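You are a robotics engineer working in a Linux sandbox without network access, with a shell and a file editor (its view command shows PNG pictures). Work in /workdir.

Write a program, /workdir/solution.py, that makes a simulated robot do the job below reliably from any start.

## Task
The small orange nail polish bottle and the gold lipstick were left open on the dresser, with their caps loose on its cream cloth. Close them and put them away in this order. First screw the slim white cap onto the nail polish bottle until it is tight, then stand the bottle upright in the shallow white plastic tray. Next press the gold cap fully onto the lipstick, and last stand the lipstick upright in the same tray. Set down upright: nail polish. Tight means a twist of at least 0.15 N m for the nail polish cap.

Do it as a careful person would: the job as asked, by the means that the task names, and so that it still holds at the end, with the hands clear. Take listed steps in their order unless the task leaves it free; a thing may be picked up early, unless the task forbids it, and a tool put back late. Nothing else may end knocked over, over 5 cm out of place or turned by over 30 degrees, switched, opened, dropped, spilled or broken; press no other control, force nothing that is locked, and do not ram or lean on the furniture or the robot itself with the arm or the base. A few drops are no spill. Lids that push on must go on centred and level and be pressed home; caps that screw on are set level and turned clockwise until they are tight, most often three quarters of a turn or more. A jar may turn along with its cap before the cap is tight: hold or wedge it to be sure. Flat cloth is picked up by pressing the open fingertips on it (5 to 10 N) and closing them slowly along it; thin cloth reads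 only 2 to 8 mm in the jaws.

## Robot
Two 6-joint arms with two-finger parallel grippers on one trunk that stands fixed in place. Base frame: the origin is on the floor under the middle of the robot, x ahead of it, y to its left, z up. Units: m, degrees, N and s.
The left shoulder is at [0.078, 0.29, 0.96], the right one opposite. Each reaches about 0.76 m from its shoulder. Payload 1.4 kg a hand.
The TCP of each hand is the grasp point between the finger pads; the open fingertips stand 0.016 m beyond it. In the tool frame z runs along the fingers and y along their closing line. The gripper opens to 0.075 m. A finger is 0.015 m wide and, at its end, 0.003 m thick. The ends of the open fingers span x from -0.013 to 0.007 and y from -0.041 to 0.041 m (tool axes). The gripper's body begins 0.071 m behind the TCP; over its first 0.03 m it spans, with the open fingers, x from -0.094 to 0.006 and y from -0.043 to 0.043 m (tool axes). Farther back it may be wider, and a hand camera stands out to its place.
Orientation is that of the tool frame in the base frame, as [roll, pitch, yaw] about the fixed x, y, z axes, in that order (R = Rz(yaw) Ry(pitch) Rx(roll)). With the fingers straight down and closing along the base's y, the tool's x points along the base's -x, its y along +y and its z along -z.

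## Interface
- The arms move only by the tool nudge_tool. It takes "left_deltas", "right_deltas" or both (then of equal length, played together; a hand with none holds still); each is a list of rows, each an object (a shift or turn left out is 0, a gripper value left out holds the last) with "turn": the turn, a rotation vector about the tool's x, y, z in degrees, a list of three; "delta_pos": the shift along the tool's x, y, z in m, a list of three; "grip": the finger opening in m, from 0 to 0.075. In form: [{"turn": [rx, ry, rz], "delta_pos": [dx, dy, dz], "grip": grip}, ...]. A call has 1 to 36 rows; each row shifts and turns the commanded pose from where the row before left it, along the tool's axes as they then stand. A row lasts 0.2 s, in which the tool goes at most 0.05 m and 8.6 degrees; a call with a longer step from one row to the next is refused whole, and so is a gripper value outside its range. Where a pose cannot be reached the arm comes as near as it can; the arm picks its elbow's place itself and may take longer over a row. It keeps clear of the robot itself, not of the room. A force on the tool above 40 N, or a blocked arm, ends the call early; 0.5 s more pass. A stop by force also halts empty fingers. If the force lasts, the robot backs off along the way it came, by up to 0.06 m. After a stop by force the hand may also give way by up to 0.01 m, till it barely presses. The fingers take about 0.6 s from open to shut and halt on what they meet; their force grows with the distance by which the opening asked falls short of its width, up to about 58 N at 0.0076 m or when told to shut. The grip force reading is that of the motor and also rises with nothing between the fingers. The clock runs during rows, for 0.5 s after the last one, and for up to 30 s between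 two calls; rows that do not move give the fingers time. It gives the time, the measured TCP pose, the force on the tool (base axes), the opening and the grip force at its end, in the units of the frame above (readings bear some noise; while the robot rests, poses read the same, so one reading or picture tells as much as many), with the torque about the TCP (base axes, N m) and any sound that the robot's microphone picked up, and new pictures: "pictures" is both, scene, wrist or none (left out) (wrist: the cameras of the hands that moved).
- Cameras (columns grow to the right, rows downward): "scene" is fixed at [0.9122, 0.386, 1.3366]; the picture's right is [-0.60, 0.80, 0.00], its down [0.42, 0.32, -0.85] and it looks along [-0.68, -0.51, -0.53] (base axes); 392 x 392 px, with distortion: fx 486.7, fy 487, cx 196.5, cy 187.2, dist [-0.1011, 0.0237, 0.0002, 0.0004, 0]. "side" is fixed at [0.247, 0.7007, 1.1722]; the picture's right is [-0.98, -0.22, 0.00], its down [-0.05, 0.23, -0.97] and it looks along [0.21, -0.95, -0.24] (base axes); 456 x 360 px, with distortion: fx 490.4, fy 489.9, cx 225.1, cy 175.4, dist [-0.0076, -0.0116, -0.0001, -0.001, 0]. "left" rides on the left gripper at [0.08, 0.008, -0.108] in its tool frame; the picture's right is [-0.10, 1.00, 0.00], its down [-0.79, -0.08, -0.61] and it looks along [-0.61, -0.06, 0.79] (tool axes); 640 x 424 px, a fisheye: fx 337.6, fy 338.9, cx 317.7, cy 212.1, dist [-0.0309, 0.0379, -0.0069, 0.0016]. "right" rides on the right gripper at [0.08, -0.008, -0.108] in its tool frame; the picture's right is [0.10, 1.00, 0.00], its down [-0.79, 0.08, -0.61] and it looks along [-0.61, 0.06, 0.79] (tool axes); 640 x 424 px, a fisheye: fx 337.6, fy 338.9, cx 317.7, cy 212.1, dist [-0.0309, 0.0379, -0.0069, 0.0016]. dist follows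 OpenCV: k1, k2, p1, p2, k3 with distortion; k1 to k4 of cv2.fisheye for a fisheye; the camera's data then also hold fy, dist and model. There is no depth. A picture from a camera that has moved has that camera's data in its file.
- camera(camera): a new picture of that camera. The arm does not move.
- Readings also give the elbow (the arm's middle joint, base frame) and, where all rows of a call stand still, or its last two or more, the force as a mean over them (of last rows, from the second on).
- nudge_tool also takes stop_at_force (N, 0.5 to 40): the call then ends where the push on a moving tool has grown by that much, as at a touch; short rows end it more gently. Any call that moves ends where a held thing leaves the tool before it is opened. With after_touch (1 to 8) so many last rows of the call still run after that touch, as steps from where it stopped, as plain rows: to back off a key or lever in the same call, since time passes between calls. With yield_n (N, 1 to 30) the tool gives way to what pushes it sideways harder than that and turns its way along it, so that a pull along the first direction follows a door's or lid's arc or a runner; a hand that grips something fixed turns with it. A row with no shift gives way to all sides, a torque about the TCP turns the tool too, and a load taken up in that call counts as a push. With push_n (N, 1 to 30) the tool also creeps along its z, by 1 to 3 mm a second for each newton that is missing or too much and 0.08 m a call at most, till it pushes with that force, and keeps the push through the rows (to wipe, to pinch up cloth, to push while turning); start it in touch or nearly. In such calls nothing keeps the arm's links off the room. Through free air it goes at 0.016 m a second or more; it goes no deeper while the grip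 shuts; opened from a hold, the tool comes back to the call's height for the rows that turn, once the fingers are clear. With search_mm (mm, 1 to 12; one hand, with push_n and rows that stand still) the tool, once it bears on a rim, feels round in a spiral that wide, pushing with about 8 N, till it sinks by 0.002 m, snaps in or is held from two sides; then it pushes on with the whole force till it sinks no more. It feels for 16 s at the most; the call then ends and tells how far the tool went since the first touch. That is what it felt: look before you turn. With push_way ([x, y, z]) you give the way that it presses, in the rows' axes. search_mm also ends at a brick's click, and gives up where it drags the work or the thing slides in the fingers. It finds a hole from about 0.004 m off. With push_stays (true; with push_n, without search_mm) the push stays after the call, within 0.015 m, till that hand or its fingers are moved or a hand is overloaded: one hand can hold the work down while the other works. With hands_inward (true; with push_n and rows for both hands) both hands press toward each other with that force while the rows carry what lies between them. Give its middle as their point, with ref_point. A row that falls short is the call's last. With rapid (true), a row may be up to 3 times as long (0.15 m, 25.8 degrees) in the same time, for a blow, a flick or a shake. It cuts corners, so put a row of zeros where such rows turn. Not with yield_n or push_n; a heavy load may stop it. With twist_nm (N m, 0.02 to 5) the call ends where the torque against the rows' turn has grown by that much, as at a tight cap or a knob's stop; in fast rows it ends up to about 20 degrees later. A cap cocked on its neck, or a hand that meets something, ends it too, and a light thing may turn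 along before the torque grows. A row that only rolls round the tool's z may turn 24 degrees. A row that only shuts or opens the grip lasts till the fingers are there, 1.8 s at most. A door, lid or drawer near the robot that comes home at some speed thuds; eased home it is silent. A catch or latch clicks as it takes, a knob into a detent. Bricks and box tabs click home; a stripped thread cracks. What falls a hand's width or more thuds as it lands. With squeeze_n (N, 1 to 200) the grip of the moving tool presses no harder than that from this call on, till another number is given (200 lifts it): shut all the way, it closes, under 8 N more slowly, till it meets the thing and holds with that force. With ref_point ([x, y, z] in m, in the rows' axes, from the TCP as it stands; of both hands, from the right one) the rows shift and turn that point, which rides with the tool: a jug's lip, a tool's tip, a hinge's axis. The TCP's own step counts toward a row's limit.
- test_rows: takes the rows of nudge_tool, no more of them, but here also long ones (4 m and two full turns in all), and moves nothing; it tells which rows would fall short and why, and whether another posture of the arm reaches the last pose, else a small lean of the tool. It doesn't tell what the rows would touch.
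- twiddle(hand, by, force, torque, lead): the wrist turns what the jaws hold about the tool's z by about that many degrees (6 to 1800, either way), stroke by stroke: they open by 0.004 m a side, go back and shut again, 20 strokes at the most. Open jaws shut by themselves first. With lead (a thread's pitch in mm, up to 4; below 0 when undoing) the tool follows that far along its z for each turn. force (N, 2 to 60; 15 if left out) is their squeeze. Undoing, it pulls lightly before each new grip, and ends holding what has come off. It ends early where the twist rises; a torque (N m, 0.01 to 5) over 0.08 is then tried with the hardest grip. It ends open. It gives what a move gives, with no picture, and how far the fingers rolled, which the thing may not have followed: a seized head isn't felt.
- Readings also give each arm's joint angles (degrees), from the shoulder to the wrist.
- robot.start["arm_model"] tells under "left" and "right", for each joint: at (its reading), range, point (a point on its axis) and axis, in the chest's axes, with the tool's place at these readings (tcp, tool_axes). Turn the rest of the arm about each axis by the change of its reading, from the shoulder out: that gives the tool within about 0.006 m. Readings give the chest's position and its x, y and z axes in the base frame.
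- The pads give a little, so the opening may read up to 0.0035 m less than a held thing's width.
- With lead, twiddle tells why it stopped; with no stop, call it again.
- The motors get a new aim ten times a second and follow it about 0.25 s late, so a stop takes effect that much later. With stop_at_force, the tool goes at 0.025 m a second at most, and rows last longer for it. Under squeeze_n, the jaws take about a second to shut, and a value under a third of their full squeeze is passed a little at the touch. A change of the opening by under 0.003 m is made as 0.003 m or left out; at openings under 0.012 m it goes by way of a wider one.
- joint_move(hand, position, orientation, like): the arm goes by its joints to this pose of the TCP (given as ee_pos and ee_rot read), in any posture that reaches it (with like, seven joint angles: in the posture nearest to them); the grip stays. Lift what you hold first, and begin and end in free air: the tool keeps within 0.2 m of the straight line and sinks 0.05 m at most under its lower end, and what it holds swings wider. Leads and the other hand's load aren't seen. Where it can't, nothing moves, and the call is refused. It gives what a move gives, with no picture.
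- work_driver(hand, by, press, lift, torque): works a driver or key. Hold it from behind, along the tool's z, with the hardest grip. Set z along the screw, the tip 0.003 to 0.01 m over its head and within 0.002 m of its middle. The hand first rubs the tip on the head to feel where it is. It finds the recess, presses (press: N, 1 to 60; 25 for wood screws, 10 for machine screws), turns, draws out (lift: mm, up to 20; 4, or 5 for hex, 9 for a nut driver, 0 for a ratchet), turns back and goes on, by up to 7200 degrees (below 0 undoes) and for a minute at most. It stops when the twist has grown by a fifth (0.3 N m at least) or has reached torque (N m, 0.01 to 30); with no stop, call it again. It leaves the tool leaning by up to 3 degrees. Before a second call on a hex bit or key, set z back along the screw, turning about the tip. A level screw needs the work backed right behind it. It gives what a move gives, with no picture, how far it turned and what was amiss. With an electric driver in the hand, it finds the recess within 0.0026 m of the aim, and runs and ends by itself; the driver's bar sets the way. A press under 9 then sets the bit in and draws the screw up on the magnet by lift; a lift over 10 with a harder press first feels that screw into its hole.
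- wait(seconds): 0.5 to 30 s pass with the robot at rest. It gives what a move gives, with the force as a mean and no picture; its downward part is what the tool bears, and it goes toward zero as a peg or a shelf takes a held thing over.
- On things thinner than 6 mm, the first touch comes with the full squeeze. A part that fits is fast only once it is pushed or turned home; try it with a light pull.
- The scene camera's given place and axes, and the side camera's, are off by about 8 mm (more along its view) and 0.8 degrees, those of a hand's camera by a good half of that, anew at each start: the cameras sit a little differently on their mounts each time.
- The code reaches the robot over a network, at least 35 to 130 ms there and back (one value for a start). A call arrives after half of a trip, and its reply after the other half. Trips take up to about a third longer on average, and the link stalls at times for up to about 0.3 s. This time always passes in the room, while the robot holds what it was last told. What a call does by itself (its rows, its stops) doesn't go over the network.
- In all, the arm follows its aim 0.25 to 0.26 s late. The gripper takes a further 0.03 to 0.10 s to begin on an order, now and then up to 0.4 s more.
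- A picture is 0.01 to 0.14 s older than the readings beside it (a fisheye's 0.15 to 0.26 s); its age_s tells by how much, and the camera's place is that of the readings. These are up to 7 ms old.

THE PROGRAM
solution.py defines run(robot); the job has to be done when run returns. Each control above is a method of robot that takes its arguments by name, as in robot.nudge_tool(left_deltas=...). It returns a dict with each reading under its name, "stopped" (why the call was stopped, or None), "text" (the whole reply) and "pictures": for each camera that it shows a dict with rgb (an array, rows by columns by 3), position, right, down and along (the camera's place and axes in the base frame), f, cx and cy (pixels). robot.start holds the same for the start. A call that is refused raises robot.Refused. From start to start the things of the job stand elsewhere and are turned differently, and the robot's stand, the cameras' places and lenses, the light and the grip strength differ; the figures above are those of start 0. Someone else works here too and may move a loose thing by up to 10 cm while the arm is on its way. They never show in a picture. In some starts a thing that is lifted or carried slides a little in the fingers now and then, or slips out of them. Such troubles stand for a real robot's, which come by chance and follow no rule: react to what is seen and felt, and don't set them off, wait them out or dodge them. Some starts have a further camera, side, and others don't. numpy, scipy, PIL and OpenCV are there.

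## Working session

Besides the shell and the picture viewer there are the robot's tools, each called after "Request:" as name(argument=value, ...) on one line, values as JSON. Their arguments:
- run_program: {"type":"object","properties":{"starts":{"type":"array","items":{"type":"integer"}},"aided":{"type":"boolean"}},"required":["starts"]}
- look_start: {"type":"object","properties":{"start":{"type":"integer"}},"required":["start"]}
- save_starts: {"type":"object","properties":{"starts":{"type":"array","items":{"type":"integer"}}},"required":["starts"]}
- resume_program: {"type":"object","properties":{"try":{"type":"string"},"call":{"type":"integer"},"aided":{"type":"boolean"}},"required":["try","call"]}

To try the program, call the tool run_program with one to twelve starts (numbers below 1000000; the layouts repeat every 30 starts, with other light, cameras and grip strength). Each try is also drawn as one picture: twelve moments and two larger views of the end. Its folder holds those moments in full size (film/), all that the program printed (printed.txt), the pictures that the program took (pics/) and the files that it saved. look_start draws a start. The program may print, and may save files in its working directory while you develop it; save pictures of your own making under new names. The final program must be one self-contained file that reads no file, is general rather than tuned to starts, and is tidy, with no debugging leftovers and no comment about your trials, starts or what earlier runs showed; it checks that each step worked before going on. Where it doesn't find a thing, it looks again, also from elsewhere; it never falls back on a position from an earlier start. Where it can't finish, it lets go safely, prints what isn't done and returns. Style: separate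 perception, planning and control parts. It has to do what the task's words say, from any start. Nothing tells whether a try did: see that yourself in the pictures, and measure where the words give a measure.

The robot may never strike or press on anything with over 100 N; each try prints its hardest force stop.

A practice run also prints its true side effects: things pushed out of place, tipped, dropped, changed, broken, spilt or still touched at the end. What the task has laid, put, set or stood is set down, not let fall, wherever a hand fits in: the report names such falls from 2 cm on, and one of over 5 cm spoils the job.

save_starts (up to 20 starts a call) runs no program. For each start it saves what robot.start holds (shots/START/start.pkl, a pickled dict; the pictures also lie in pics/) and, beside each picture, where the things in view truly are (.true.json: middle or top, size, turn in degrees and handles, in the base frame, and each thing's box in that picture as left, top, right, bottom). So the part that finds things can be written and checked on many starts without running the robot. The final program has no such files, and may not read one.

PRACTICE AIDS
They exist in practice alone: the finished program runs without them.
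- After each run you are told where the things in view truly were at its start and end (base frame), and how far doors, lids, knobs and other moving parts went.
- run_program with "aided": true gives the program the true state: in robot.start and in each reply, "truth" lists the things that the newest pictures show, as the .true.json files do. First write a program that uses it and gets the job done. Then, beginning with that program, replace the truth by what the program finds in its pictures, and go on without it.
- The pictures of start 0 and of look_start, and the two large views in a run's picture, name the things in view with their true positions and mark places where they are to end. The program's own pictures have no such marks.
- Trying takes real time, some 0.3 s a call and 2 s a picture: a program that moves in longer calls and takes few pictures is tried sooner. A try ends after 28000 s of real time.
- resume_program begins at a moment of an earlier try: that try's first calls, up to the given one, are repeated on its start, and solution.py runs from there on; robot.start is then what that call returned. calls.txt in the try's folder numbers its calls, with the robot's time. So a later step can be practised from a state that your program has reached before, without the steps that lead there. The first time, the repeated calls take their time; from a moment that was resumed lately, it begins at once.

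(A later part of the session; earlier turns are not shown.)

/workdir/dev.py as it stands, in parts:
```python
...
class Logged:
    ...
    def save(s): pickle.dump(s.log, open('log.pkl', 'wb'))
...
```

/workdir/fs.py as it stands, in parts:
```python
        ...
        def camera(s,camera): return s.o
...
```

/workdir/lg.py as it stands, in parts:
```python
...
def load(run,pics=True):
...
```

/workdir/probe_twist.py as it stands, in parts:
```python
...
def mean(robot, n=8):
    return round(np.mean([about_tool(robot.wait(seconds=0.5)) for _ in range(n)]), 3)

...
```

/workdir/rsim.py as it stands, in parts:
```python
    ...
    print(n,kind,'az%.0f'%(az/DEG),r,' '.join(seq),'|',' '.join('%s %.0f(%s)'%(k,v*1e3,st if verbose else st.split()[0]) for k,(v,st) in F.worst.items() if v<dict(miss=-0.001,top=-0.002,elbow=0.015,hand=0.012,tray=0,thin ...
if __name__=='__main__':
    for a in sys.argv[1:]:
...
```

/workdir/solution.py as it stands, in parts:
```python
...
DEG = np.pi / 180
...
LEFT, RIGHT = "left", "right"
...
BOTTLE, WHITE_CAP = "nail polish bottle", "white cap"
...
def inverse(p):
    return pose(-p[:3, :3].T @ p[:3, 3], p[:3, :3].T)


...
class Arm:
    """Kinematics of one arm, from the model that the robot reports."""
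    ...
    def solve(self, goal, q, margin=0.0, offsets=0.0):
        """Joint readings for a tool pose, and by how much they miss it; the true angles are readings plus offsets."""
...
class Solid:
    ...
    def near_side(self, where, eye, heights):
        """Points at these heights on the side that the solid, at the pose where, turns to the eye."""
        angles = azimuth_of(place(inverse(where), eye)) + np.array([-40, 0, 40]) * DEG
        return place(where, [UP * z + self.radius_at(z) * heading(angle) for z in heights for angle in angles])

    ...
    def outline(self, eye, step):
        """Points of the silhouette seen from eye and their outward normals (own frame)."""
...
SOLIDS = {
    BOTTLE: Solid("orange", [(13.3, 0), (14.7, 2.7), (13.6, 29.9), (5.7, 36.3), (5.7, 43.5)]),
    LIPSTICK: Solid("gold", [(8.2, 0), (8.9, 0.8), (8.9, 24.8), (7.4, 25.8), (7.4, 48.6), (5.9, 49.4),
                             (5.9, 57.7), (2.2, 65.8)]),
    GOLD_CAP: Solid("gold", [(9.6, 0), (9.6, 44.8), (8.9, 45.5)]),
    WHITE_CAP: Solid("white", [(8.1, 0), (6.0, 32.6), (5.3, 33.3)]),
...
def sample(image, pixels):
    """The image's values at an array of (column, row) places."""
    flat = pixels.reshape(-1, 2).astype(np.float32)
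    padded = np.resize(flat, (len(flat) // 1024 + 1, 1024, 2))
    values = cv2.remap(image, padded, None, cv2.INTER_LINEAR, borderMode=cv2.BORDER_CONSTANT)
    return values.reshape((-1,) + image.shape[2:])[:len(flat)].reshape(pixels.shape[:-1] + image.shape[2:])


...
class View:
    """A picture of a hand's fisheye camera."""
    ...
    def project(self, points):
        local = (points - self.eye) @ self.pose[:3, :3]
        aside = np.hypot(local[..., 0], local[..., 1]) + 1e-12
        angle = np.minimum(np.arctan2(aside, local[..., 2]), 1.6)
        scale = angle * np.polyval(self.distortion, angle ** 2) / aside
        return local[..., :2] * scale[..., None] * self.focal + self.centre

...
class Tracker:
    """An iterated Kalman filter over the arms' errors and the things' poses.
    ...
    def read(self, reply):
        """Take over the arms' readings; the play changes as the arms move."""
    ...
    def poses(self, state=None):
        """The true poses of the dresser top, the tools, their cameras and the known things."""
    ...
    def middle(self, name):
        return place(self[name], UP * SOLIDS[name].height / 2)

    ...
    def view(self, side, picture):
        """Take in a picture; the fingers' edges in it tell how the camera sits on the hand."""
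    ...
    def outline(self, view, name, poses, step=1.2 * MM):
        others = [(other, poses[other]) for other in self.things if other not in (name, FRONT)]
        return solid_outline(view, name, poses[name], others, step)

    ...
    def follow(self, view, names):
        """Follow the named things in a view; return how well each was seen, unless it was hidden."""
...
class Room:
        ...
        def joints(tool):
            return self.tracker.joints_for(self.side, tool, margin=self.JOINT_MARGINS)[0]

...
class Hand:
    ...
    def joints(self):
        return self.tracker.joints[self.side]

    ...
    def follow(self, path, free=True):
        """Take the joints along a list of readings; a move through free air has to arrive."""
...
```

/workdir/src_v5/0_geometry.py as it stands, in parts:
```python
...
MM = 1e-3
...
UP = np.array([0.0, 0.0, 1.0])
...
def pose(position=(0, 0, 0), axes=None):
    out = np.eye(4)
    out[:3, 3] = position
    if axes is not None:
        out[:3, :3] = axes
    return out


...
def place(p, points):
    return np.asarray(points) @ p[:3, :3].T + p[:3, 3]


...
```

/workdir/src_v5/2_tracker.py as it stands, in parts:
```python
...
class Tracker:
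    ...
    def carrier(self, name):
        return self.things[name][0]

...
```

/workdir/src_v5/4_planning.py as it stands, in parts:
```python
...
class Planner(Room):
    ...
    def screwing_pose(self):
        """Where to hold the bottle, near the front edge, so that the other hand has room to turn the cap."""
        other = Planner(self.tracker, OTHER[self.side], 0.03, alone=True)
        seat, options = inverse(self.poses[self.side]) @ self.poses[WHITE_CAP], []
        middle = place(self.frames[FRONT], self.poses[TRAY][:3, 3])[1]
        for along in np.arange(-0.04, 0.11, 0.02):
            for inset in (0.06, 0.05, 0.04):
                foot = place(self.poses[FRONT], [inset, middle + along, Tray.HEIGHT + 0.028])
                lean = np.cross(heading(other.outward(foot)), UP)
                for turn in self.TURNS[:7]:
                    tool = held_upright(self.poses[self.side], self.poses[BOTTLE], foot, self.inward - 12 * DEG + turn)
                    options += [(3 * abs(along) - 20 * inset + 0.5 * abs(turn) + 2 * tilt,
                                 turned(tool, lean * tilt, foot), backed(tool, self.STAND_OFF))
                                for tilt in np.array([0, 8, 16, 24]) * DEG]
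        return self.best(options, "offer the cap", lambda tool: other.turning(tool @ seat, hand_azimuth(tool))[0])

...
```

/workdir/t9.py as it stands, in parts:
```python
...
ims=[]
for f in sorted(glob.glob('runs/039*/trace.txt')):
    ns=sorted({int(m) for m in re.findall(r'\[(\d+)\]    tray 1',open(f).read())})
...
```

```bash
cd /workdir && cat lg.py | head -40; cat > q1.py <<'E'
import glob, json, pickle, copy, sys
exec(''.join(open(f).read() for f in sorted(glob.glob('src/[0-9]_*.py'))))
from PIL import Image
np.set_printoptions(precision=1, suppress=True, linewidth=200)
L = pickle.load(open('runs/047_start282/log.pkl', 'rb'))
start = L[0][3]
def pic(n):
    p = json.load(open(f'runs/045_start282/pics/{n}.json')); p['rgb'] = np.array(Image.open(f'runs/045_start282/pics/{n}.png').convert('RGB')); return p
T = Tracker.__new__(Tracker); T.__dict__.update(copy.deepcopy(L[64][3]['tracker'])); T.arms = {s: Arm(start, s) for s in (LEFT, RIGHT)}
ps = {LEFT: pic('075_left'), RIGHT: pic('076_right')}
for s, p in ps.items():
    q0 = T.joints[s]
    T.joints[s] = T.arms[s].solve(View(p, s).pose @ inverse(T.mounts[s]), T.joints[s])[0]
    print(s, (T.joints[s] - q0) / DEG)
ims = []
for s, p in ps.items():
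    v = T.view(s, p)
    before = inverse(T[LEFT]) @ T[BOTTLE]
    c = T.covariance.trace()
    m = T.follow(v, T.solids)
    after = inverse(T[LEFT]) @ T[BOTTLE]
    print(s, m, (inverse(before) @ after)[:3, 3] * 1e3)
    px = v.project(SOLIDS[BOTTLE].near_side(T[BOTTLE], v.eye, [0.0425]))
    print('neck', sample(v.paints['orange'], px) * 100, px)
    cx, cy = v.project(T.middle(BOTTLE)[None])[0].astype(int); h = 90 if s == LEFT else 55; k = 550 / (2 * h)
    for base in (p['rgb'], np.dstack([np.clip(v.paints['orange'] * 255, 0, 255).astype(np.uint8)] * 3)):
        im = cv2.resize(base[cy - h + 20:cy + h + 20, cx - h:cx + h], (550, 550), interpolation=cv2.INTER_CUBIC)
        f = lambda q: tuple(((q - [cx - h, cy - h + 20] + 0.5) * k).astype(int))
        for n in (BOTTLE, WHITE_CAP):
            for q in T.outline(v, n, T.poses())[0].pixels: cv2.circle(im, f(q), 1, (0, 255, 0), -1)
        for q in px: cv2.circle(im, f(q), 3, (0, 100, 255), -1)
        ims.append(im)
Image.fromarray(np.vstack([np.hstack(ims[:2]), np.hstack(ims[2:])])).save('pics/q282.png')
E
OMP_NUM_THREADS=1 python3 q1.py
cat > probe2.py <<'E'
def run(robot):
    print("widths", robot.start["left_width"], robot.start["right_width"], robot.start["right_ft_force"], robot.start["left_ft_force"])
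    for c in ("left", "right", "scene"):
        r = robot.camera(camera=c)
    print([(t["name"], t.get("centre"), t.get("tilt")) for t in r["truth"] if "polish" in t["name"]])
E
cp probe2.py solution.py
```

```text
import pickle,glob,sys,cv2,os
exec(''.join(open(f).read() for f in sorted(glob.glob('/workdir/'+os.environ.get('SRC','src')+'/[0-9]_*.py'))))
np.set_printoptions(precision=2,suppress=True,linewidth=220)
TN={BOTTLE:'nail polish',WHITE_CAP:'nail polish cap',LIPSTICK:'lipstick',GOLD_CAP:'lipstick cap'}
def load(run,pics=True):
    run=sorted(glob.glob(f'/workdir/runs/{run}*'),key=len)[0]
    L=pickle.load(open(run+'/log.pkl','rb'))
    if pics:
        import json
        files=sorted(glob.glob(run+'/pics/*.png'))
        meta={f:json.load(open(f[:-4]+'.json')) for f in files}
        used=set()
        for n,name,kw,o in L:
            for c,p in o['pictures'].items():
                for f in files:
                    if f not in used and f.endswith(c+'.png') and np.allclose(meta[f]['position'],p['position'],atol=1e-5):
                        used.add(f); p['file']=f; p['rgb']=cv2.imread(f)[...,::-1].copy(); break
    return L
def joint_log(L,side):
    st=L[0][3]; arm=Arm(st,side); aim=read_pose(st,side); out=[]
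    rq=lambda o: arm.solve(read_pose(o,side),np.array(o[side+'_joint angles'])[Arm.JOINTS]*DEG)[0]
    q=rq(st); qa=q
    for n,name,kw,o in L[1:]:
        if name=='nudge_tool' and side+'_deltas' in kw:
            qs=[qa]
            for r in kw[side+'_deltas']:
                aim=aim@offset(np.r_[r.get('delta_pos',[0,0,0]),np.array(r.get('turn',[0,0,0]))*DEG]); qs.append(arm.solve(aim,qs[-1])[0])
            q2=rq(o); F=np.r_[o[side+'_ft_force'],o[side+'_torque']]
            out.append(dict(n=n,q0=q,q=q2,aims=np.array(qs),tau=arm.jacobian(q2).T@F,F=F,t=o['t'],p=read_pose(o,side),aim=aim)); q=q2; qa=qs[-1]
    return out
def overlay(T,view,names=None,crop=None,scale=3,size=110,fingers=True):
    side=view.side; P=T.aim(view); im=np.clip(view.rgb,0,255).astype(np.uint8)
    names=names or T.solids
    c=np.mean([view.project(place(P[n],UP*SOLIDS[n].height/2)) for n in names],0) if crop is None else np.array(crop)
    x0,y0=(c-np.array([size,min(size,424)])/2).astype(int)
    M=np.array([[scale,0,-x0*scale],[0,scale,-y0*scale]],float)
    im=cv2.warpAffine(im,M,(int(size*scale),int(min(size,424)*scale)),flags=cv2.INTER_CUBIC)
    O=[(T.outline(view,n,P)[0],(0,255,0)) for n in T.solids]
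    if fingers: O.append((finger_outline(view,P[side],T.openings[side]),(0,255,255)))
    for o,col in O:
left [-0.5 -2.7 -1.1  7.1 -1.4  0. ]
right [-0.1 -0.4 -0.5  0.9  0.4  1.1]
left {'nail polish bottle': np.float64(0.6570490537030337), 'lipstick': np.float64(0.9428702896944731), 'white cap': np.float64(0.7084072359722942)} [ 0.1 -0.2  0.6]
neck [0. 0. 0.] [[329.6 250. ]
 [322.1 253. ]
 [314.1 252.3]]
right {'nail polish bottle': np.float64(0.8836473275388752), 'lipstick': np.float64(0.9705750816612341), 'gold cap': np.float64(0.41422498903416205), 'white cap': np.float64(0.458038794648051)} [-0.   0.2 -0. ]
neck [0. 0. 0.] [[307.3 131.3]
 [302.5 128.9]
 [297.2 129.1]]
```

View /workdir/pics/q282.png

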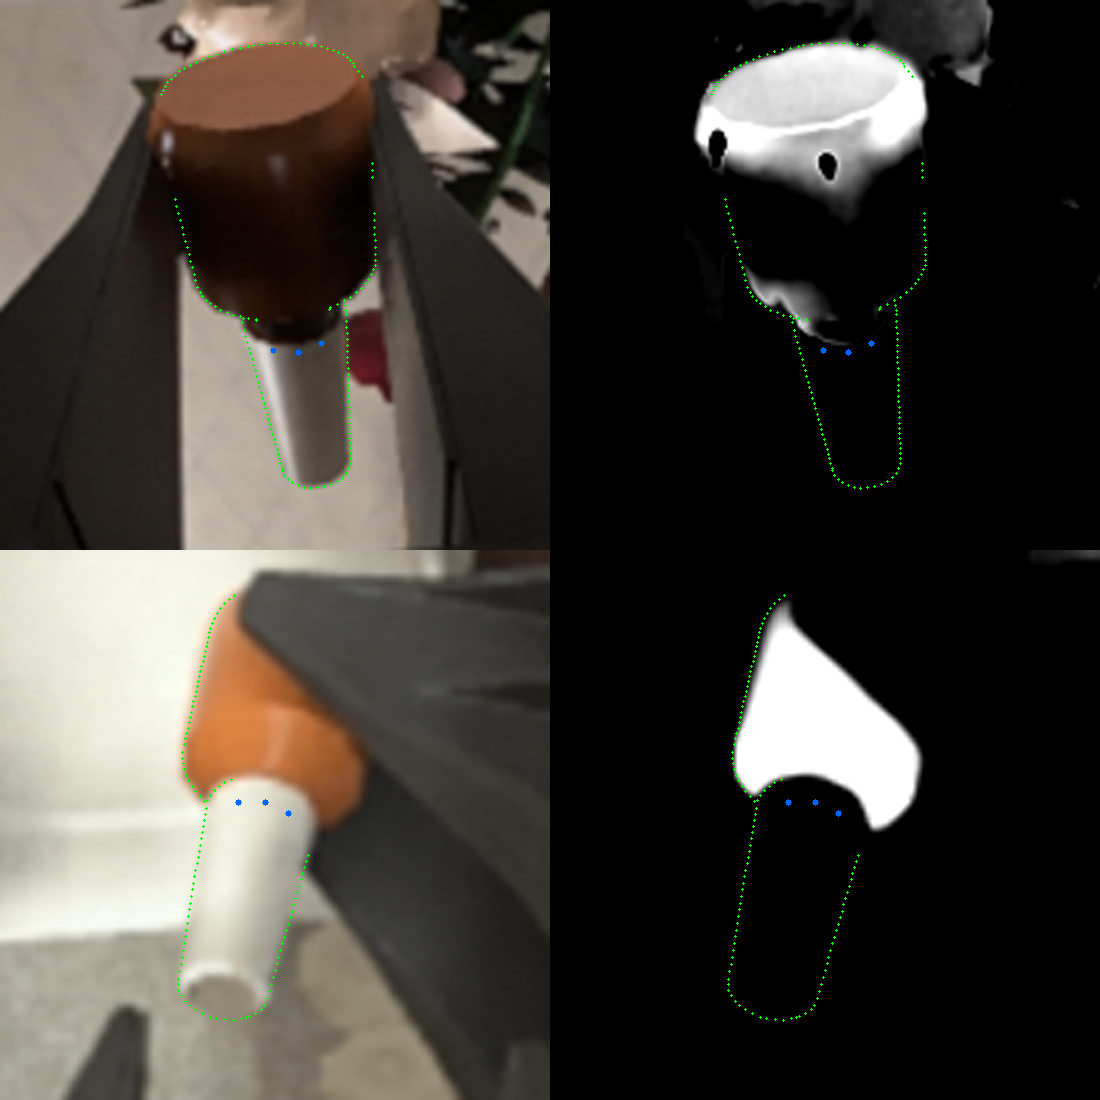

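Request:
resume_program(try="045_start280", call=129, aided=true)

```text
start 280: the program ran to its end; ended at 206 s after 3 calls; force stops 0; side effects: nail polish is still touched; picture: runs/048_start280/film.png
truly, at the start (base frame, m): nail polish middle [0.493, 0.047, 0.824], turned 39.0 degrees; pod tray top [0.4, -0.107, 0.806], turned 50.0 degrees; lipstick middle [0.556, -0.039, 0.835], turned -54.0 degrees; music box winding key middle [0.417, -0.209, 0.842], turned to -0.0 degrees (shut 0.0, open 360.0); pod tray middle [0.4, -0.107, 0.819], turned 50.0 degrees; music box swan middle [0.492, -0.235, 0.915], turned to 0.1 degrees (shut 0.0, open 360.0); music box middle [0.493, -0.237, 0.835], turned -110.0 degrees; nail polish cap middle [0.576, 0.136, 0.818], turned -40.0 degrees; silk flower basket middle [0.616, -0.23, 0.961], turned -40.0 degrees; lipstick cap middle [0.653, 0.072, 0.824], turned -40.0 degrees
truly, at the end (base frame, m): nail polish middle [0.356, -0.103, 0.859], turned 67.0 degrees; pod tray top [0.4, -0.107, 0.806], turned 50.0 degrees; lipstick middle [0.556, -0.039, 0.835], turned -54.0 degrees; nail polish cap middle [0.355, -0.104, 0.891], turned 97.0 degrees; pod tray middle [0.4, -0.107, 0.819], turned 50.0 degrees; music box winding key middle [0.417, -0.209, 0.842], turned to 0.0 degrees (shut 0.0, open 360.0); music box swan middle [0.492, -0.235, 0.915], turned to 0.1 degrees (shut 0.0, open 360.0); music box middle [0.493, -0.237, 0.835], turned -110.0 degrees; dresser top right drawer middle [0.548, -0.035, 0.623], slid to 0.0 (shut 0.0, open 0.349); silk flower basket middle [0.616, -0.23, 0.961], turned -40.0 degrees; lipstick cap middle [0.653, 0.072, 0.824], turned -40.0 degrees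; dresser lamp knob middle [0.712, -0.025, 0.82], turned to 0.0 degrees (shut 0.0, open 90.0); lace runner middle [0.727, 0.047, 0.801], turned -40.0 degrees
truly, parts that move: music box winding key turns from 0 (shut) to 360 (open) degrees: -0 at the start, -0 to -0 on the way, 0 at the end; music box swan turns from 0 (shut) to 360 (open) degrees: 0.1 at the start, 0.1 to 0.1 on the way, 0.1 at the end; dresser lamp knob turns from 0 (shut) to 90 (open) degrees: 0 at the start, 0 to 0 on the way, 0 at the end; dresser top right drawer slides from 0 (shut) to 349 (open) mm: 0 at the start, 0 to 0 on the way, 0 at the end; dresser top left drawer slides from 0 (shut) to 349 (open) mm: 0 at the start, 0 to 0 on the way, 0 at the end
widths 0.0264 0.0 [0.2, 1.1, -1.0] [-0.4, 1.0, 1.0]
[('nail polish', [0.356, -0.103, 0.859], 2), ('nail polish cap', [0.355, -0.104, 0.891], 2)]
```

```bash
cd /workdir && cp solution_v5_final.py solution.py; ls runs/048_start280/pics
```

```text
156_left.json
156_left.png
157_right.json
157_right.png
158_scene.json
158_scene.png
```

```bash
cd /workdir && python3 - <<'E'
from PIL import Image
import json
fs=[f"runs/045_start280/pics/{n}" for n in ("085_left","090_left","112_left","131_left","149_left")]+["runs/048_start280/pics/156_left"]+[f"runs/045_start280/pics/{n}" for n in ("166_left","170_left")]
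gs=[f"runs/045_start280/pics/{n}" for n in ("086_right","091_right","113_right","132_right","150_right")]+["runs/048_start280/pics/157_right"]+[f"runs/045_start280/pics/{n}" for n in ("167_right","171_right")]
im=Image.new("RGB",(1600,700))
for i,f in enumerate(fs):
    im.paste(Image.open(f+'.png').convert("RGB").crop((240,80,400,360)).resize((200,350)),(200*i,0)); print(f[-9:], json.load(open(f+'.json'))['position'], end='   ')
    g=gs[i]
    im.paste(Image.open(g+'.png').convert("RGB").crop((270,60,390,270)).resize((200,350)),(200*i,350)); print(g[-9:], json.load(open(g+'.json'))['position'])
im.save("pics/g280.png")
E
```

```text
/085_left [0.2736, -0.0148, 0.8029]   086_right [0.2554, -0.2402, 1.0702]
/090_left [0.2736, -0.0148, 0.8029]   091_right [0.3055, -0.1703, 1.0386]
/112_left [0.274, -0.0148, 0.8026]   113_right [0.307, -0.1705, 1.0206]
/131_left [0.2738, -0.0149, 0.8022]   132_right [0.2993, -0.1847, 1.0169]
/149_left [0.2733, -0.0151, 0.8022]   150_right [0.2917, -0.1907, 1.0134]
/156_left [0.2737, -0.0149, 0.8025]   157_right [0.2952, -0.1999, 1.0168]
/166_left [0.2909, -0.0027, 0.8201]   167_right [0.2566, -0.236, 1.0865]
/170_left [0.2909, -0.0027, 0.8201]   171_right [0.3041, -0.1681, 1.0646]
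```

View /workdir/pics/g280.png

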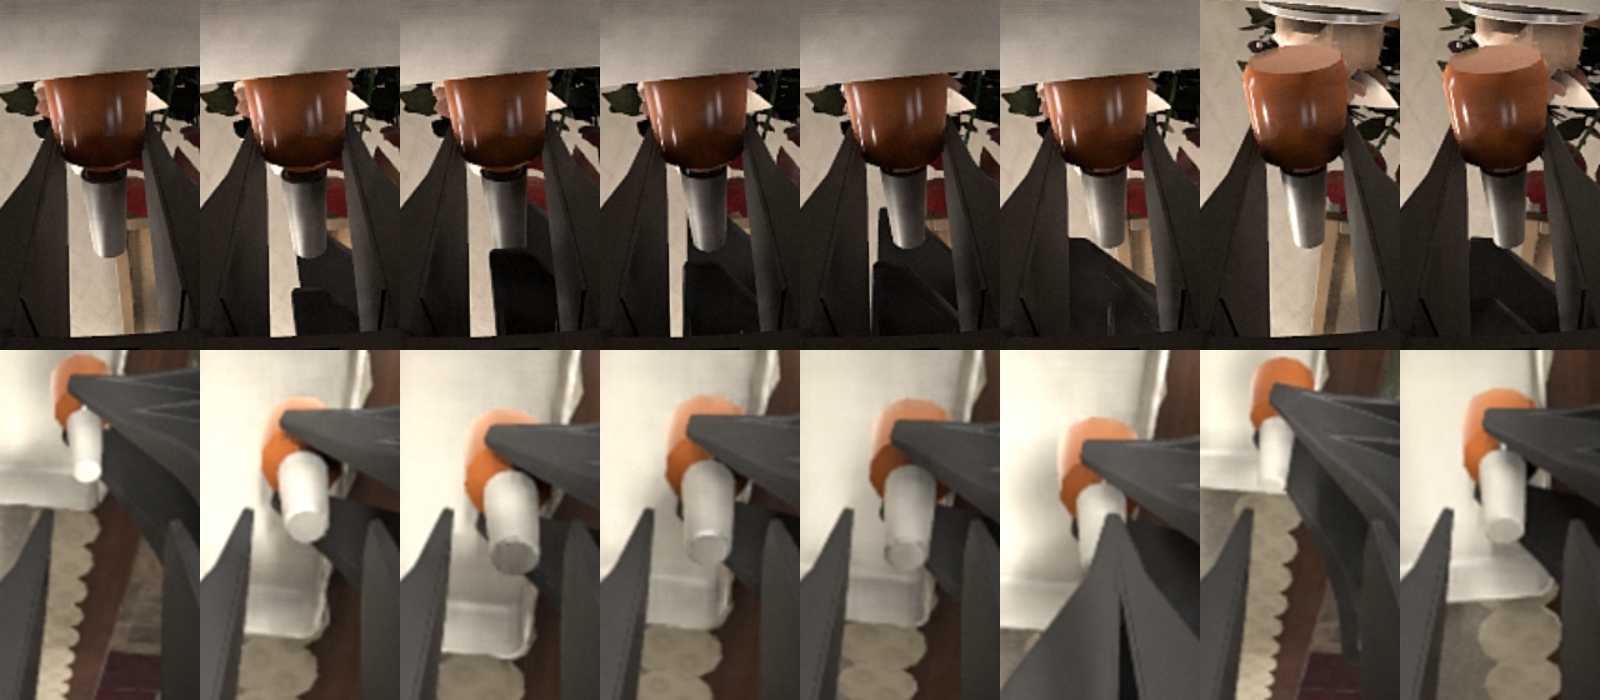

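```bash
cd /workdir && cat > q2.py <<'E'
from lg import *
for run in sorted(glob.glob('runs/03[2-9]_*')+glob.glob('runs/04[0-7]_*')):
    if not os.path.exists(run+'/log.pkl') or not os.path.exists(run+'/trace.txt'): continue
    try: L=pickle.load(open(run+'/log.pkl','rb'))
    except Exception as e: continue
    tr=open(run+'/trace.txt').read().splitlines()
    ns=[int(l[1:l.index(']')]) for l in tr if 'offer the cap' in l]
    ends=[int(l[1:l.index(']')]) for l in tr if '==' in l]
    arms={s:Arm(L[0][3],s) for s in (LEFT,RIGHT)}
    for n in ns:
        e=min([x for x in ends if x>n]+[len(L)-1])
        seg=[o for k,name,kw,o in L if n<k<=e]
        cams=[o for o in seg if 'tracker' in o]
        if len(cams)<4: continue
        w0=[o['left_width'] for k,name,kw,o in L if n-2<=k<=n]
        i=[id(o) for o in seg].index(id(cams[0]))
        w=np.array([o['left_width'] for o in seg[i:]])*1e3
        out=[]
        for o in (cams[2],cams[-1]):
            T=Tracker.__new__(Tracker); T.__dict__.update(o['tracker']); T.arms=arms
            t=[t for t in o['truth'] if t['name']=='nail polish']
            out.append('h%4.1f dz%s'%(place(inverse(T[BOTTLE]),T[LEFT][:3,3])[2]*1e3, '%+3.0f'%((T.middle(BOTTLE)[2]-t[0]['centre'][2])*1e3) if t else '  ?'))
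        print(run[5:].replace('_start','/').ljust(8),'w0 %.1f w %.1f sd%.1f min%.1f'%(np.mean(w0)*1e3,w.mean(),w.std(),w.min()),*out)
E
OMP_NUM_THREADS=1 python3 q2.py > o3.txt; wc -l o3.txt; sort -k5,5n o3.txt | head -32; echo ...; sort -k5,5n o3.txt | tail -4
```

```text
0 o3.txt
...Traceback (most recent call last):
  File "/workdir/q2.py", line 17, in <module>
    w=np.array([o['left_width'] for o in seg[i:]])*1e3
                ~^^^^^^^^^^^^^^
KeyError: 'left_width'
```

```bash
cd /workdir && sed -i "s/for o in seg\[i:\]\]/for o in seg[i:] if 'left_width' in o]/; s/if n-2<=k<=n\]/if n-2<=k<=n and 'left_width' in o]/" q2.py && OMP_NUM_THREADS=1 python3 q2.py > o3.txt 2>/dev/null; wc -l o3.txt; sort -k5,5n o3.txt | head -32; echo ...; sort -k5,5n o3.txt | tail -4
```

```text
0 o3.txt
...
```

```bash
cd /workdir && OMP_NUM_THREADS=1 python3 q2.py 2>&1 | tail -5; python3 - <<'E'
import pickle
L=pickle.load(open('/workdir/runs/047_start282/log.pkl','rb'))
for n in (63,64,65): print(L[n][1], list(L[n][3]))
E
```

```text
    print(run[5:].replace('_start','/').ljust(8),'w0 %.1f w %.1f sd%.1f min%.1f'%(np.mean(w0)*1e3,w.mean(),w.std(),w.min()),*out)
                                                                                                                   ~~~~~^^
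    return umr_minimum(a, axis, None, out, keepdims, initial, where)
ValueError: zero-size array to reduction operation minimum which has no identity
nudge_tool ['stopped', 'text', 't', 'left_ee_pos', 'left_ee_rot', 'left_ft_force', 'left_torque', 'left_width', 'left_grip_force', 'left_joint angles', 'left_elbow', 'right_ee_pos', 'right_ee_rot', 'right_ft_force', 'right_torque', 'right_width', 'right_grip_force', 'right_joint angles', 'right_elbow', "left joints allow a turn about the tool's z of", 'chest position', 'chest axes', 'truth', 'pictures']
camera ['stopped', 'text', 'taken', 'truth', 'pictures', 'tracker']
camera ['stopped', 'text', 'taken', 'truth', 'pictures', 'tracker']
```

```bash
cd /workdir && sed -i "s/^        out=\[\]/        if not len(w): continue\n        out=[]/" q2.py && OMP_NUM_THREADS=1 python3 q2.py > o3.txt; wc -l o3.txt; sort -k5,5n o3.txt | head -30; echo ...; sort -k5,5n o3.txt | tail -4
```

```text
69 o3.txt
036/231  w0 9.8 w 9.7 sd0.0 min9.7 h 4.8 dz+66 h 4.8 dz+66
036/231  w0 10.1 w 9.9 sd0.2 min9.7 h 7.3 dz+61 h 7.3 dz+61
036/231  w0 10.1 w 10.1 sd0.0 min10.1 h 7.4 dz+62 h 7.3 dz+62
036/231  w0 10.1 w 10.1 sd0.0 min10.1 h 8.5 dz+59 h 8.5 dz+59
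036/231  w0 10.1 w 10.1 sd0.0 min10.1 h10.3 dz+57 h10.3 dz+57
036/231  w0 10.1 w 10.1 sd0.0 min10.1 h12.4 dz+57 h12.4 dz+57
036/236  w0 11.5 w 11.5 sd0.0 min11.5 h13.9 dz+53 h13.9 dz+53
036/236  w0 11.5 w 11.5 sd0.0 min11.5 h14.9 dz+54 h14.9 dz+54
036/236  w0 11.5 w 11.5 sd0.0 min11.5 h18.3 dz+48 h18.3 dz+48
036/236  w0 11.5 w 11.5 sd0.0 min11.5 h20.0 dz+45 h20.0 dz+45
036/236  w0 11.5 w 11.5 sd0.0 min11.5 h21.5 dz+44 h21.5 dz+44
036/236  w0 11.5 w 11.5 sd0.0 min11.5 h22.6 dz+43 h22.6 dz+43
036/236  w0 11.5 w 11.5 sd0.0 min11.5 h23.6 dz+42 h23.6 dz+42
039/254  w0 28.2 w 27.6 sd0.3 min27.2 h16.4 dz +7 h22.1 dz +2
034/226  w0 28.1 w 27.8 sd0.1 min27.8 h14.5 dz -1 h15.0 dz -2
037/220  w0 27.8 w 27.8 sd0.0 min27.8 h14.4 dz -1 h15.1 dz -1
039/249  w0 28.1 w 27.8 sd0.1 min27.6 h15.7 dz -0 h16.5 dz -1
039/253  w0 28.1 w 27.8 sd0.0 min27.8 h15.1 dz -4 h15.9 dz -4
041/1006 w0 28.1 w 27.8 sd0.1 min27.8 h13.7 dz -0 h14.1 dz -1
037/238  w0 28.1 w 27.9 sd0.0 min27.9 h12.6 dz -1 h12.6 dz -1
038/242  w0 27.9 w 27.9 sd0.0 min27.9 h13.1 dz -1 h13.7 dz -1
039/250  w0 27.9 w 27.9 sd0.0 min27.9 h14.8 dz -1 h15.6 dz -2
035/228  w0 28.2 w 28.0 sd0.0 min28.0 h14.5 dz -2 h14.9 dz -3
035/230  w0 28.4 w 28.0 sd0.3 min27.5 h17.0 dz +9 h17.9 dz +7
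038/240  w0 28.0 w 28.0 sd0.0 min28.0 h14.1 dz -0 h14.4 dz -1
036/238  w0 28.1 w 28.1 sd0.0 min28.1 h12.5 dz -1 h12.6 dz -1
037/217  w0 28.1 w 28.1 sd0.0 min28.1 h13.0 dz -4 h13.3 dz -3
039/247  w0 28.1 w 28.1 sd0.0 min28.1 h13.3 dz -2 h13.8 dz -2
039/256  w0 28.1 w 28.1 sd0.0 min28.1 h13.0 dz -0 h13.5 dz -1
041/256  w0 28.4 w 28.1 sd0.1 min28.1 h13.1 dz -1 h13.4 dz -2
...
041/257  w0 29.4 w 29.4 sd0.0 min29.4 h13.9 dz -4 h13.6 dz -5
047/280  w0 29.4 w 29.4 sd0.0 min29.4 h14.8 dz -0 h15.3 dz -0
041/264  w0 29.5 w 29.5 sd0.0 min29.3 h11.9 dz -1 h12.0 dz -2
039/248  w0 29.6 w 29.6 sd0.0 min29.6 h11.1 dz -3 h11.7 dz -4
```

```bash
cd /workdir && grep -n "def best_shift" -A22 src/1_images.py; grep -n "def solid_outline" -A16 src/1_images.py; cat > q3.py <<'E'
from lg import *
import copy, json
def cases(pats):
    for run in sorted(sum([glob.glob('runs/'+p) for p in pats],[])):
        if not os.path.exists(run+'/log.pkl') or not os.path.exists(run+'/trace.txt'): continue
        tr=open(run+'/trace.txt').read().splitlines()
        ns=[int(l[1:l.index(']')]) for l in tr if 'offer the cap' in l]
        ends=[int(l[1:l.index(']')]) for l in tr if '==' in l]
        if not ns: continue
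        L=load(run[5:],False)
        meta={f:json.load(open(f[:-4]+'.json')) for f in sorted(glob.glob(run+'/pics/*.png'))}
        used=set()
        for n,name,kw,o in L:
            for c,p in o['pictures'].items():
                for f in meta:
                    if f not in used and f.endswith(c+'.png') and meta[f]['position']==list(p['position']):
                        used.add(f); p['file']=f; break
        arms={s:Arm(L[0][3],s) for s in (LEFT,RIGHT)}
        for n in ns:
            e=min([x for x in ends if x>n]+[len(L)-1])
            seg=[o for k,name,kw,o in L if n<k<=e]
            idx=[i for i,o in enumerate(seg) if 'tracker' in o]
            if len(idx)<4 or seg[idx[0]]['tracker']['openings'][LEFT]<0.02: continue
            seg=seg[idx[0]:idx[3]+1]
            if all('file' in p for o in seg for p in o['pictures'].values()):
                yield run[5:].replace('_start','/'), L[0][3], seg
if __name__=='__main__':
    C=[(r,{k:v for k,v in st.items()},seg) for r,st,seg in cases(['02[5-9]_*','03[0-9]_*','04[0-7]_*'])]
    pickle.dump(C,open('data/screw_cases.pkl','wb')); print(len(C))
E
OMP_NUM_THREADS=1 python3 q3.py
```

```text
268:def best_shift(outline, name, doubt):
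269-    """The pixel shift at which a thing's outline fits best, given the shift's covariance, and how well."""
270-    reach = min(3.5 * np.sqrt(np.linalg.eigvalsh(doubt)[-1]), 90)
271-    shift = np.zeros(2)
272-    for span, step in ((reach, 2 if reach > 8 else 1), (1.5, 0.5)):
273-        ticks = np.arange(-(span // step), span // step + 1) * step
274-        shifts = shift + np.stack(np.meshgrid(ticks, ticks), axis=-1).reshape(-1, 2)
275-        surprise = (shifts @ np.linalg.inv(doubt) * shifts).sum(axis=1)
276-        shifts, surprise = shifts[surprise < 16], surprise[surprise < 16]
277-        match = outline_match(outline, name, shifts)
278-        best = np.argmax(match * (1 - 0.015 * surprise))
279-        shift = shifts[best]
280-    return shift, match[best]
281-
282-
283-def finger_outline(view, tool, opening):
284-    points, runs = [], []
285-    for sign in (1, -1):
286-        edge = place(tool, (FINGER_EDGE + [0, opening / 2, 0]) * [1, sign, 1])
287-        pad_in_view = sign * place(inverse(tool), view.eye)[1] < opening / 2 - 12 * MM
288-        for a, b in list(zip(edge, edge[1:]))[0 if pad_in_view else 4:]:
289-            count = int(np.linalg.norm(b - a) / (1.5 * MM))
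290-            points += [a + (b - a) * (k + 0.5) / count for k in range(count)]
231:def solid_outline(view, name, where, others=(), step=1.2 * MM):
232-    """The outline of a thing at a pose, less what the other (name, pose) pairs and the fingers hide."""
233-    points, normals = SOLIDS[name].outline(place(inverse(where), view.eye), step)
234-    points, normals = place(where, points), normals @ where[:3, :3].T
235-    free = view.shows(view.project(points))
236-    for other, there in others:
237-        back = inverse(there)
238-        free &= ~SOLIDS.get(other, Tray).hides(place(back, points + 0.3 * MM * normals), place(back, view.eye))
239-    return Outline(view, points[free], normals[free]), free.mean()
240-
241-
242-def paint_step(name, inside, outside):
243-    """How clearly the paint ends between two samples; white is only a shade bluer than the cloth."""
244-    return np.clip((inside - outside) * (14 if SOLIDS[name].paint == "white" else 1), -1, 1)
245-
246-
247-def outline_match(outline, name, shifts):
113
```

```bash
cd /workdir && cat > q4.py <<'E'
from lg import *
import copy, json
C=pickle.load(open('data/screw_cases.pkl','rb'))
def allow(T,name,a=8,b=3,c=5):
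    seat, block = inverse(T[T.carrier(name)]) @ T[name], T.blocks[name]
    closing, grip = seat[1, :3], inverse(seat)[:3, 3]
    for motion in (np.r_[UP, 0, 0, 0] * a * MM, np.r_[np.cross(closing, UP), 0, 0, 0] * b * MM, np.r_[np.cross(grip, closing), closing] * c * DEG):
        T.covariance[block, block] += np.outer(motion, motion)
def replay(st,seg,variant,slide=0):
    T=Tracker.__new__(Tracker); T.__dict__.update(copy.deepcopy(seg[0]['tracker'])); T.arms={s:Arm(st,s) for s in (LEFT,RIGHT)}
    c,seat=T.things[BOTTLE]; T.things[BOTTLE]=c,seat@pose(UP*slide*MM)
    seg=list(seg)
    if 'L' in variant: allow(T,BOTTLE)
    if 'R' in variant: seg[0],seg[1]=seg[1],seg[0]
    ms=[]
    for o in seg:
        if 'left_width' in o: T.read(o)
        for s,p in o['pictures'].items():
            p=dict(p,rgb=cv2.imread(p['file'])[...,::-1].copy())
            v=T.view(s,p); m=T.follow(v,[BOTTLE,WHITE_CAP]); ms.append('%s %.2f/%.2f h%.0f'%(s[0],m.get(BOTTLE,-1),m.get(WHITE_CAP,-1),place(inverse(T[BOTTLE]),T[LEFT][:3,3])[2]*1e3))
    return T,ms
top=lambda T: place(inverse(T[RIGHT]),place(T[WHITE_CAP],UP*0.02))*1e3
def dz(T,seg):
    t=[t for t in seg[-1]['truth'] if t['name']=='nail polish']
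    return (T.middle(BOTTLE)[2]-t[0]['centre'][2])*1e3, t[0]['tilt']
if __name__=='__main__':
    part=int(sys.argv[1])
    for r,st,seg in C[part::2]:
        try:
            T0,ms=replay(st,seg,'')
            out=[]
            for var in ('L','LR'):
                T,m=replay(st,seg,var); out.append('%s d%.1f dz%+.0f t%.0f'%(var,np.linalg.norm(top(T)-top(T0)),dz(T,seg)[0],np.degrees(np.arccos(T[BOTTLE][2,2]))))
            for sl in (10,18):
                out.append('s%d '%sl+' '.join('%.1f'%np.linalg.norm(top(replay(st,seg,var,sl)[0])-top(T0)) for var in ('','L','LR')))
            print(r,'dz%+.0f tt%d'%dz(T0,seg),'t%.0f'%np.degrees(np.arccos(T0[BOTTLE][2,2])),'|',' | '.join(out),flush=True)
        except Exception as e: print(r,'ERR',repr(e)[:60],flush=True)
E
export OMP_NUM_THREADS=1; (timeout 560 python3 q4.py 0 > o4a.txt &  timeout 560 python3 q4.py 1 > o4b.txt; wait); cat o4a.txt o4b.txt | sort > o4.txt; wc -l o4.txt; grep -c ERR o4.txt; python3 - <<'E'
import re,numpy as np
rows=[l for l in open('/workdir/o4.txt') if 'ERR' not in l]
A=np.array([[float(x) for x in re.findall(r'[-+]?\d+\.?\d*',l.split(' ',1)[1])] for l in rows])
print('noinj L/LR >1.5mm',(A[:,3]>1.5).sum(),(A[:,6]>1.5).sum())
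print('s10 >3mm',(A[:,10:13]>3).sum(0),'s18 >3mm',(A[:,14:17]>3).sum(0),len(A))
for l,a in zip(rows,A):
    if a[3]>1.5 or a[6]>1.5 or a[0]>3: print(l,end='')
E
```

```text
113 o4.txt
0
noinj L/LR >1.5mm 7 20
s10 >3mm [58  3  8] s18 >3mm [19  3  6] 113
025/11 dz-3 tt10 t10 | L d1.0 dz-4 t10 | LR d37.7 dz+31 t7 | s10 3.4 0.6 24.3 | s18 14.0 0.2 0.0
025/13 dz-3 tt1 t2 | L d0.0 dz-3 t2 | LR d19.2 dz+11 t13 | s10 2.8 0.2 0.7 | s18 11.3 0.5 32.9
025/2 dz-1 tt9 t9 | L d0.4 dz-1 t9 | LR d3.4 dz-1 t11 | s10 9.5 0.3 14.0 | s18 16.3 0.1 33.2
025/3 dz+18 tt4 t1 | L d18.9 dz-2 t3 | LR d16.1 dz+5 t2 | s10 9.5 18.1 44.6 | s18 17.0 24.8 53.2
025/7 dz-3 tt9 t8 | L d0.2 dz-4 t10 | LR d1.7 dz-5 t8 | s10 4.2 1.2 0.1 | s18 15.9 0.6 1.3
027/129 dz+15 tt1 t2 | L d0.7 dz+15 t2 | LR d1.4 dz+15 t2 | s10 0.6 0.3 1.6 | s18 36.2 0.2 0.8
027/138 dz-0 tt1 t2 | L d0.9 dz+0 t2 | LR d7.1 dz-1 t10 | s10 6.2 1.5 6.3 | s18 2.7 2.7 2.6
027/139 dz+13 tt7 t7 | L d22.7 dz-7 t6 | LR d18.1 dz-0 t8 | s10 18.6 18.3 18.1 | s18 10.8 20.6 17.8
028/129 dz+13 tt3 t2 | L d0.4 dz+13 t2 | LR d1.2 dz+14 t3 | s10 1.9 0.5 0.5 | s18 10.1 0.7 0.1
028/144 dz-1 tt1 t2 | L d0.3 dz-1 t2 | LR d4.5 dz-1 t6 | s10 4.3 0.5 0.6 | s18 4.4 0.8 0.7
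028/146 dz-4 tt2 t2 | L d0.4 dz-3 t2 | LR d1.8 dz-3 t2 | s10 7.4 0.4 0.4 | s18 2.2 0.8 0.7
029/140 dz+4 tt7 t7 | L d1.4 dz+3 t7 | LR d2.0 dz+4 t7 | s10 6.6 1.4 1.9 | s18 12.3 0.8 1.8
031/200 dz+6 tt1 t1 | L d2.1 dz+5 t1 | LR d1.8 dz+5 t1 | s10 1.7 1.7 1.6 | s18 1.2 0.3 1.6
031/217 dz-2 tt1 t1 | L d0.6 dz-2 t1 | LR d7.9 dz-1 t11 | s10 4.3 0.8 0.9 | s18 1.2 1.2 0.1
031/219 dz+2 tt1 t1 | L d1.3 dz+3 t2 | LR d1.6 dz+4 t2 | s10 2.4 1.3 1.5 | s18 8.9 1.7 1.8
035/230 dz+8 tt1 t2 | L d2.0 dz+7 t2 | LR d1.6 dz+7 t2 | s10 1.8 1.7 1.3 | s18 1.9 2.1 1.2
035/232 dz+0 tt1 t1 | L d1.2 dz+0 t2 | LR d2.6 dz+1 t2 | s10 3.5 1.0 0.5 | s18 0.3 0.8 0.7
036/238 dz-1 tt2 t2 | L d0.8 dz-1 t2 | LR d5.9 dz+1 t7 | s10 2.1 0.5 10.1 | s18 0.5 0.5 0.3
037/200 dz+5 tt2 t3 | L d2.3 dz+4 t2 | LR d1.5 dz+4 t2 | s10 2.4 2.4 1.3 | s18 1.3 1.3 0.7
037/232 dz-0 tt8 t7 | L d0.2 dz+0 t7 | LR d6.9 dz-4 t6 | s10 6.0 0.4 0.4 | s18 0.6 0.6 0.6
039/254 dz+7 tt0 t2 | L d15.7 dz-1 t1 | LR d14.5 dz-1 t1 | s10 12.7 14.7 12.5 | s18 11.5 13.5 11.6
039/255 dz+0 tt0 t0 | L d0.5 dz+0 t0 | LR d5.9 dz+3 t7 | s10 0.4 0.4 6.5 | s18 0.3 0.3 0.3
041/260 dz+5 tt1 t2 | L d1.7 dz+4 t2 | LR d1.3 dz+4 t2 | s10 1.7 1.5 1.1 | s18 0.9 0.9 1.0
041/262 dz+0 tt1 t1 | L d0.5 dz+0 t1 | LR d1.7 dz+2 t3 | s10 0.4 0.4 1.1 | s18 0.2 0.3 2.1
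```

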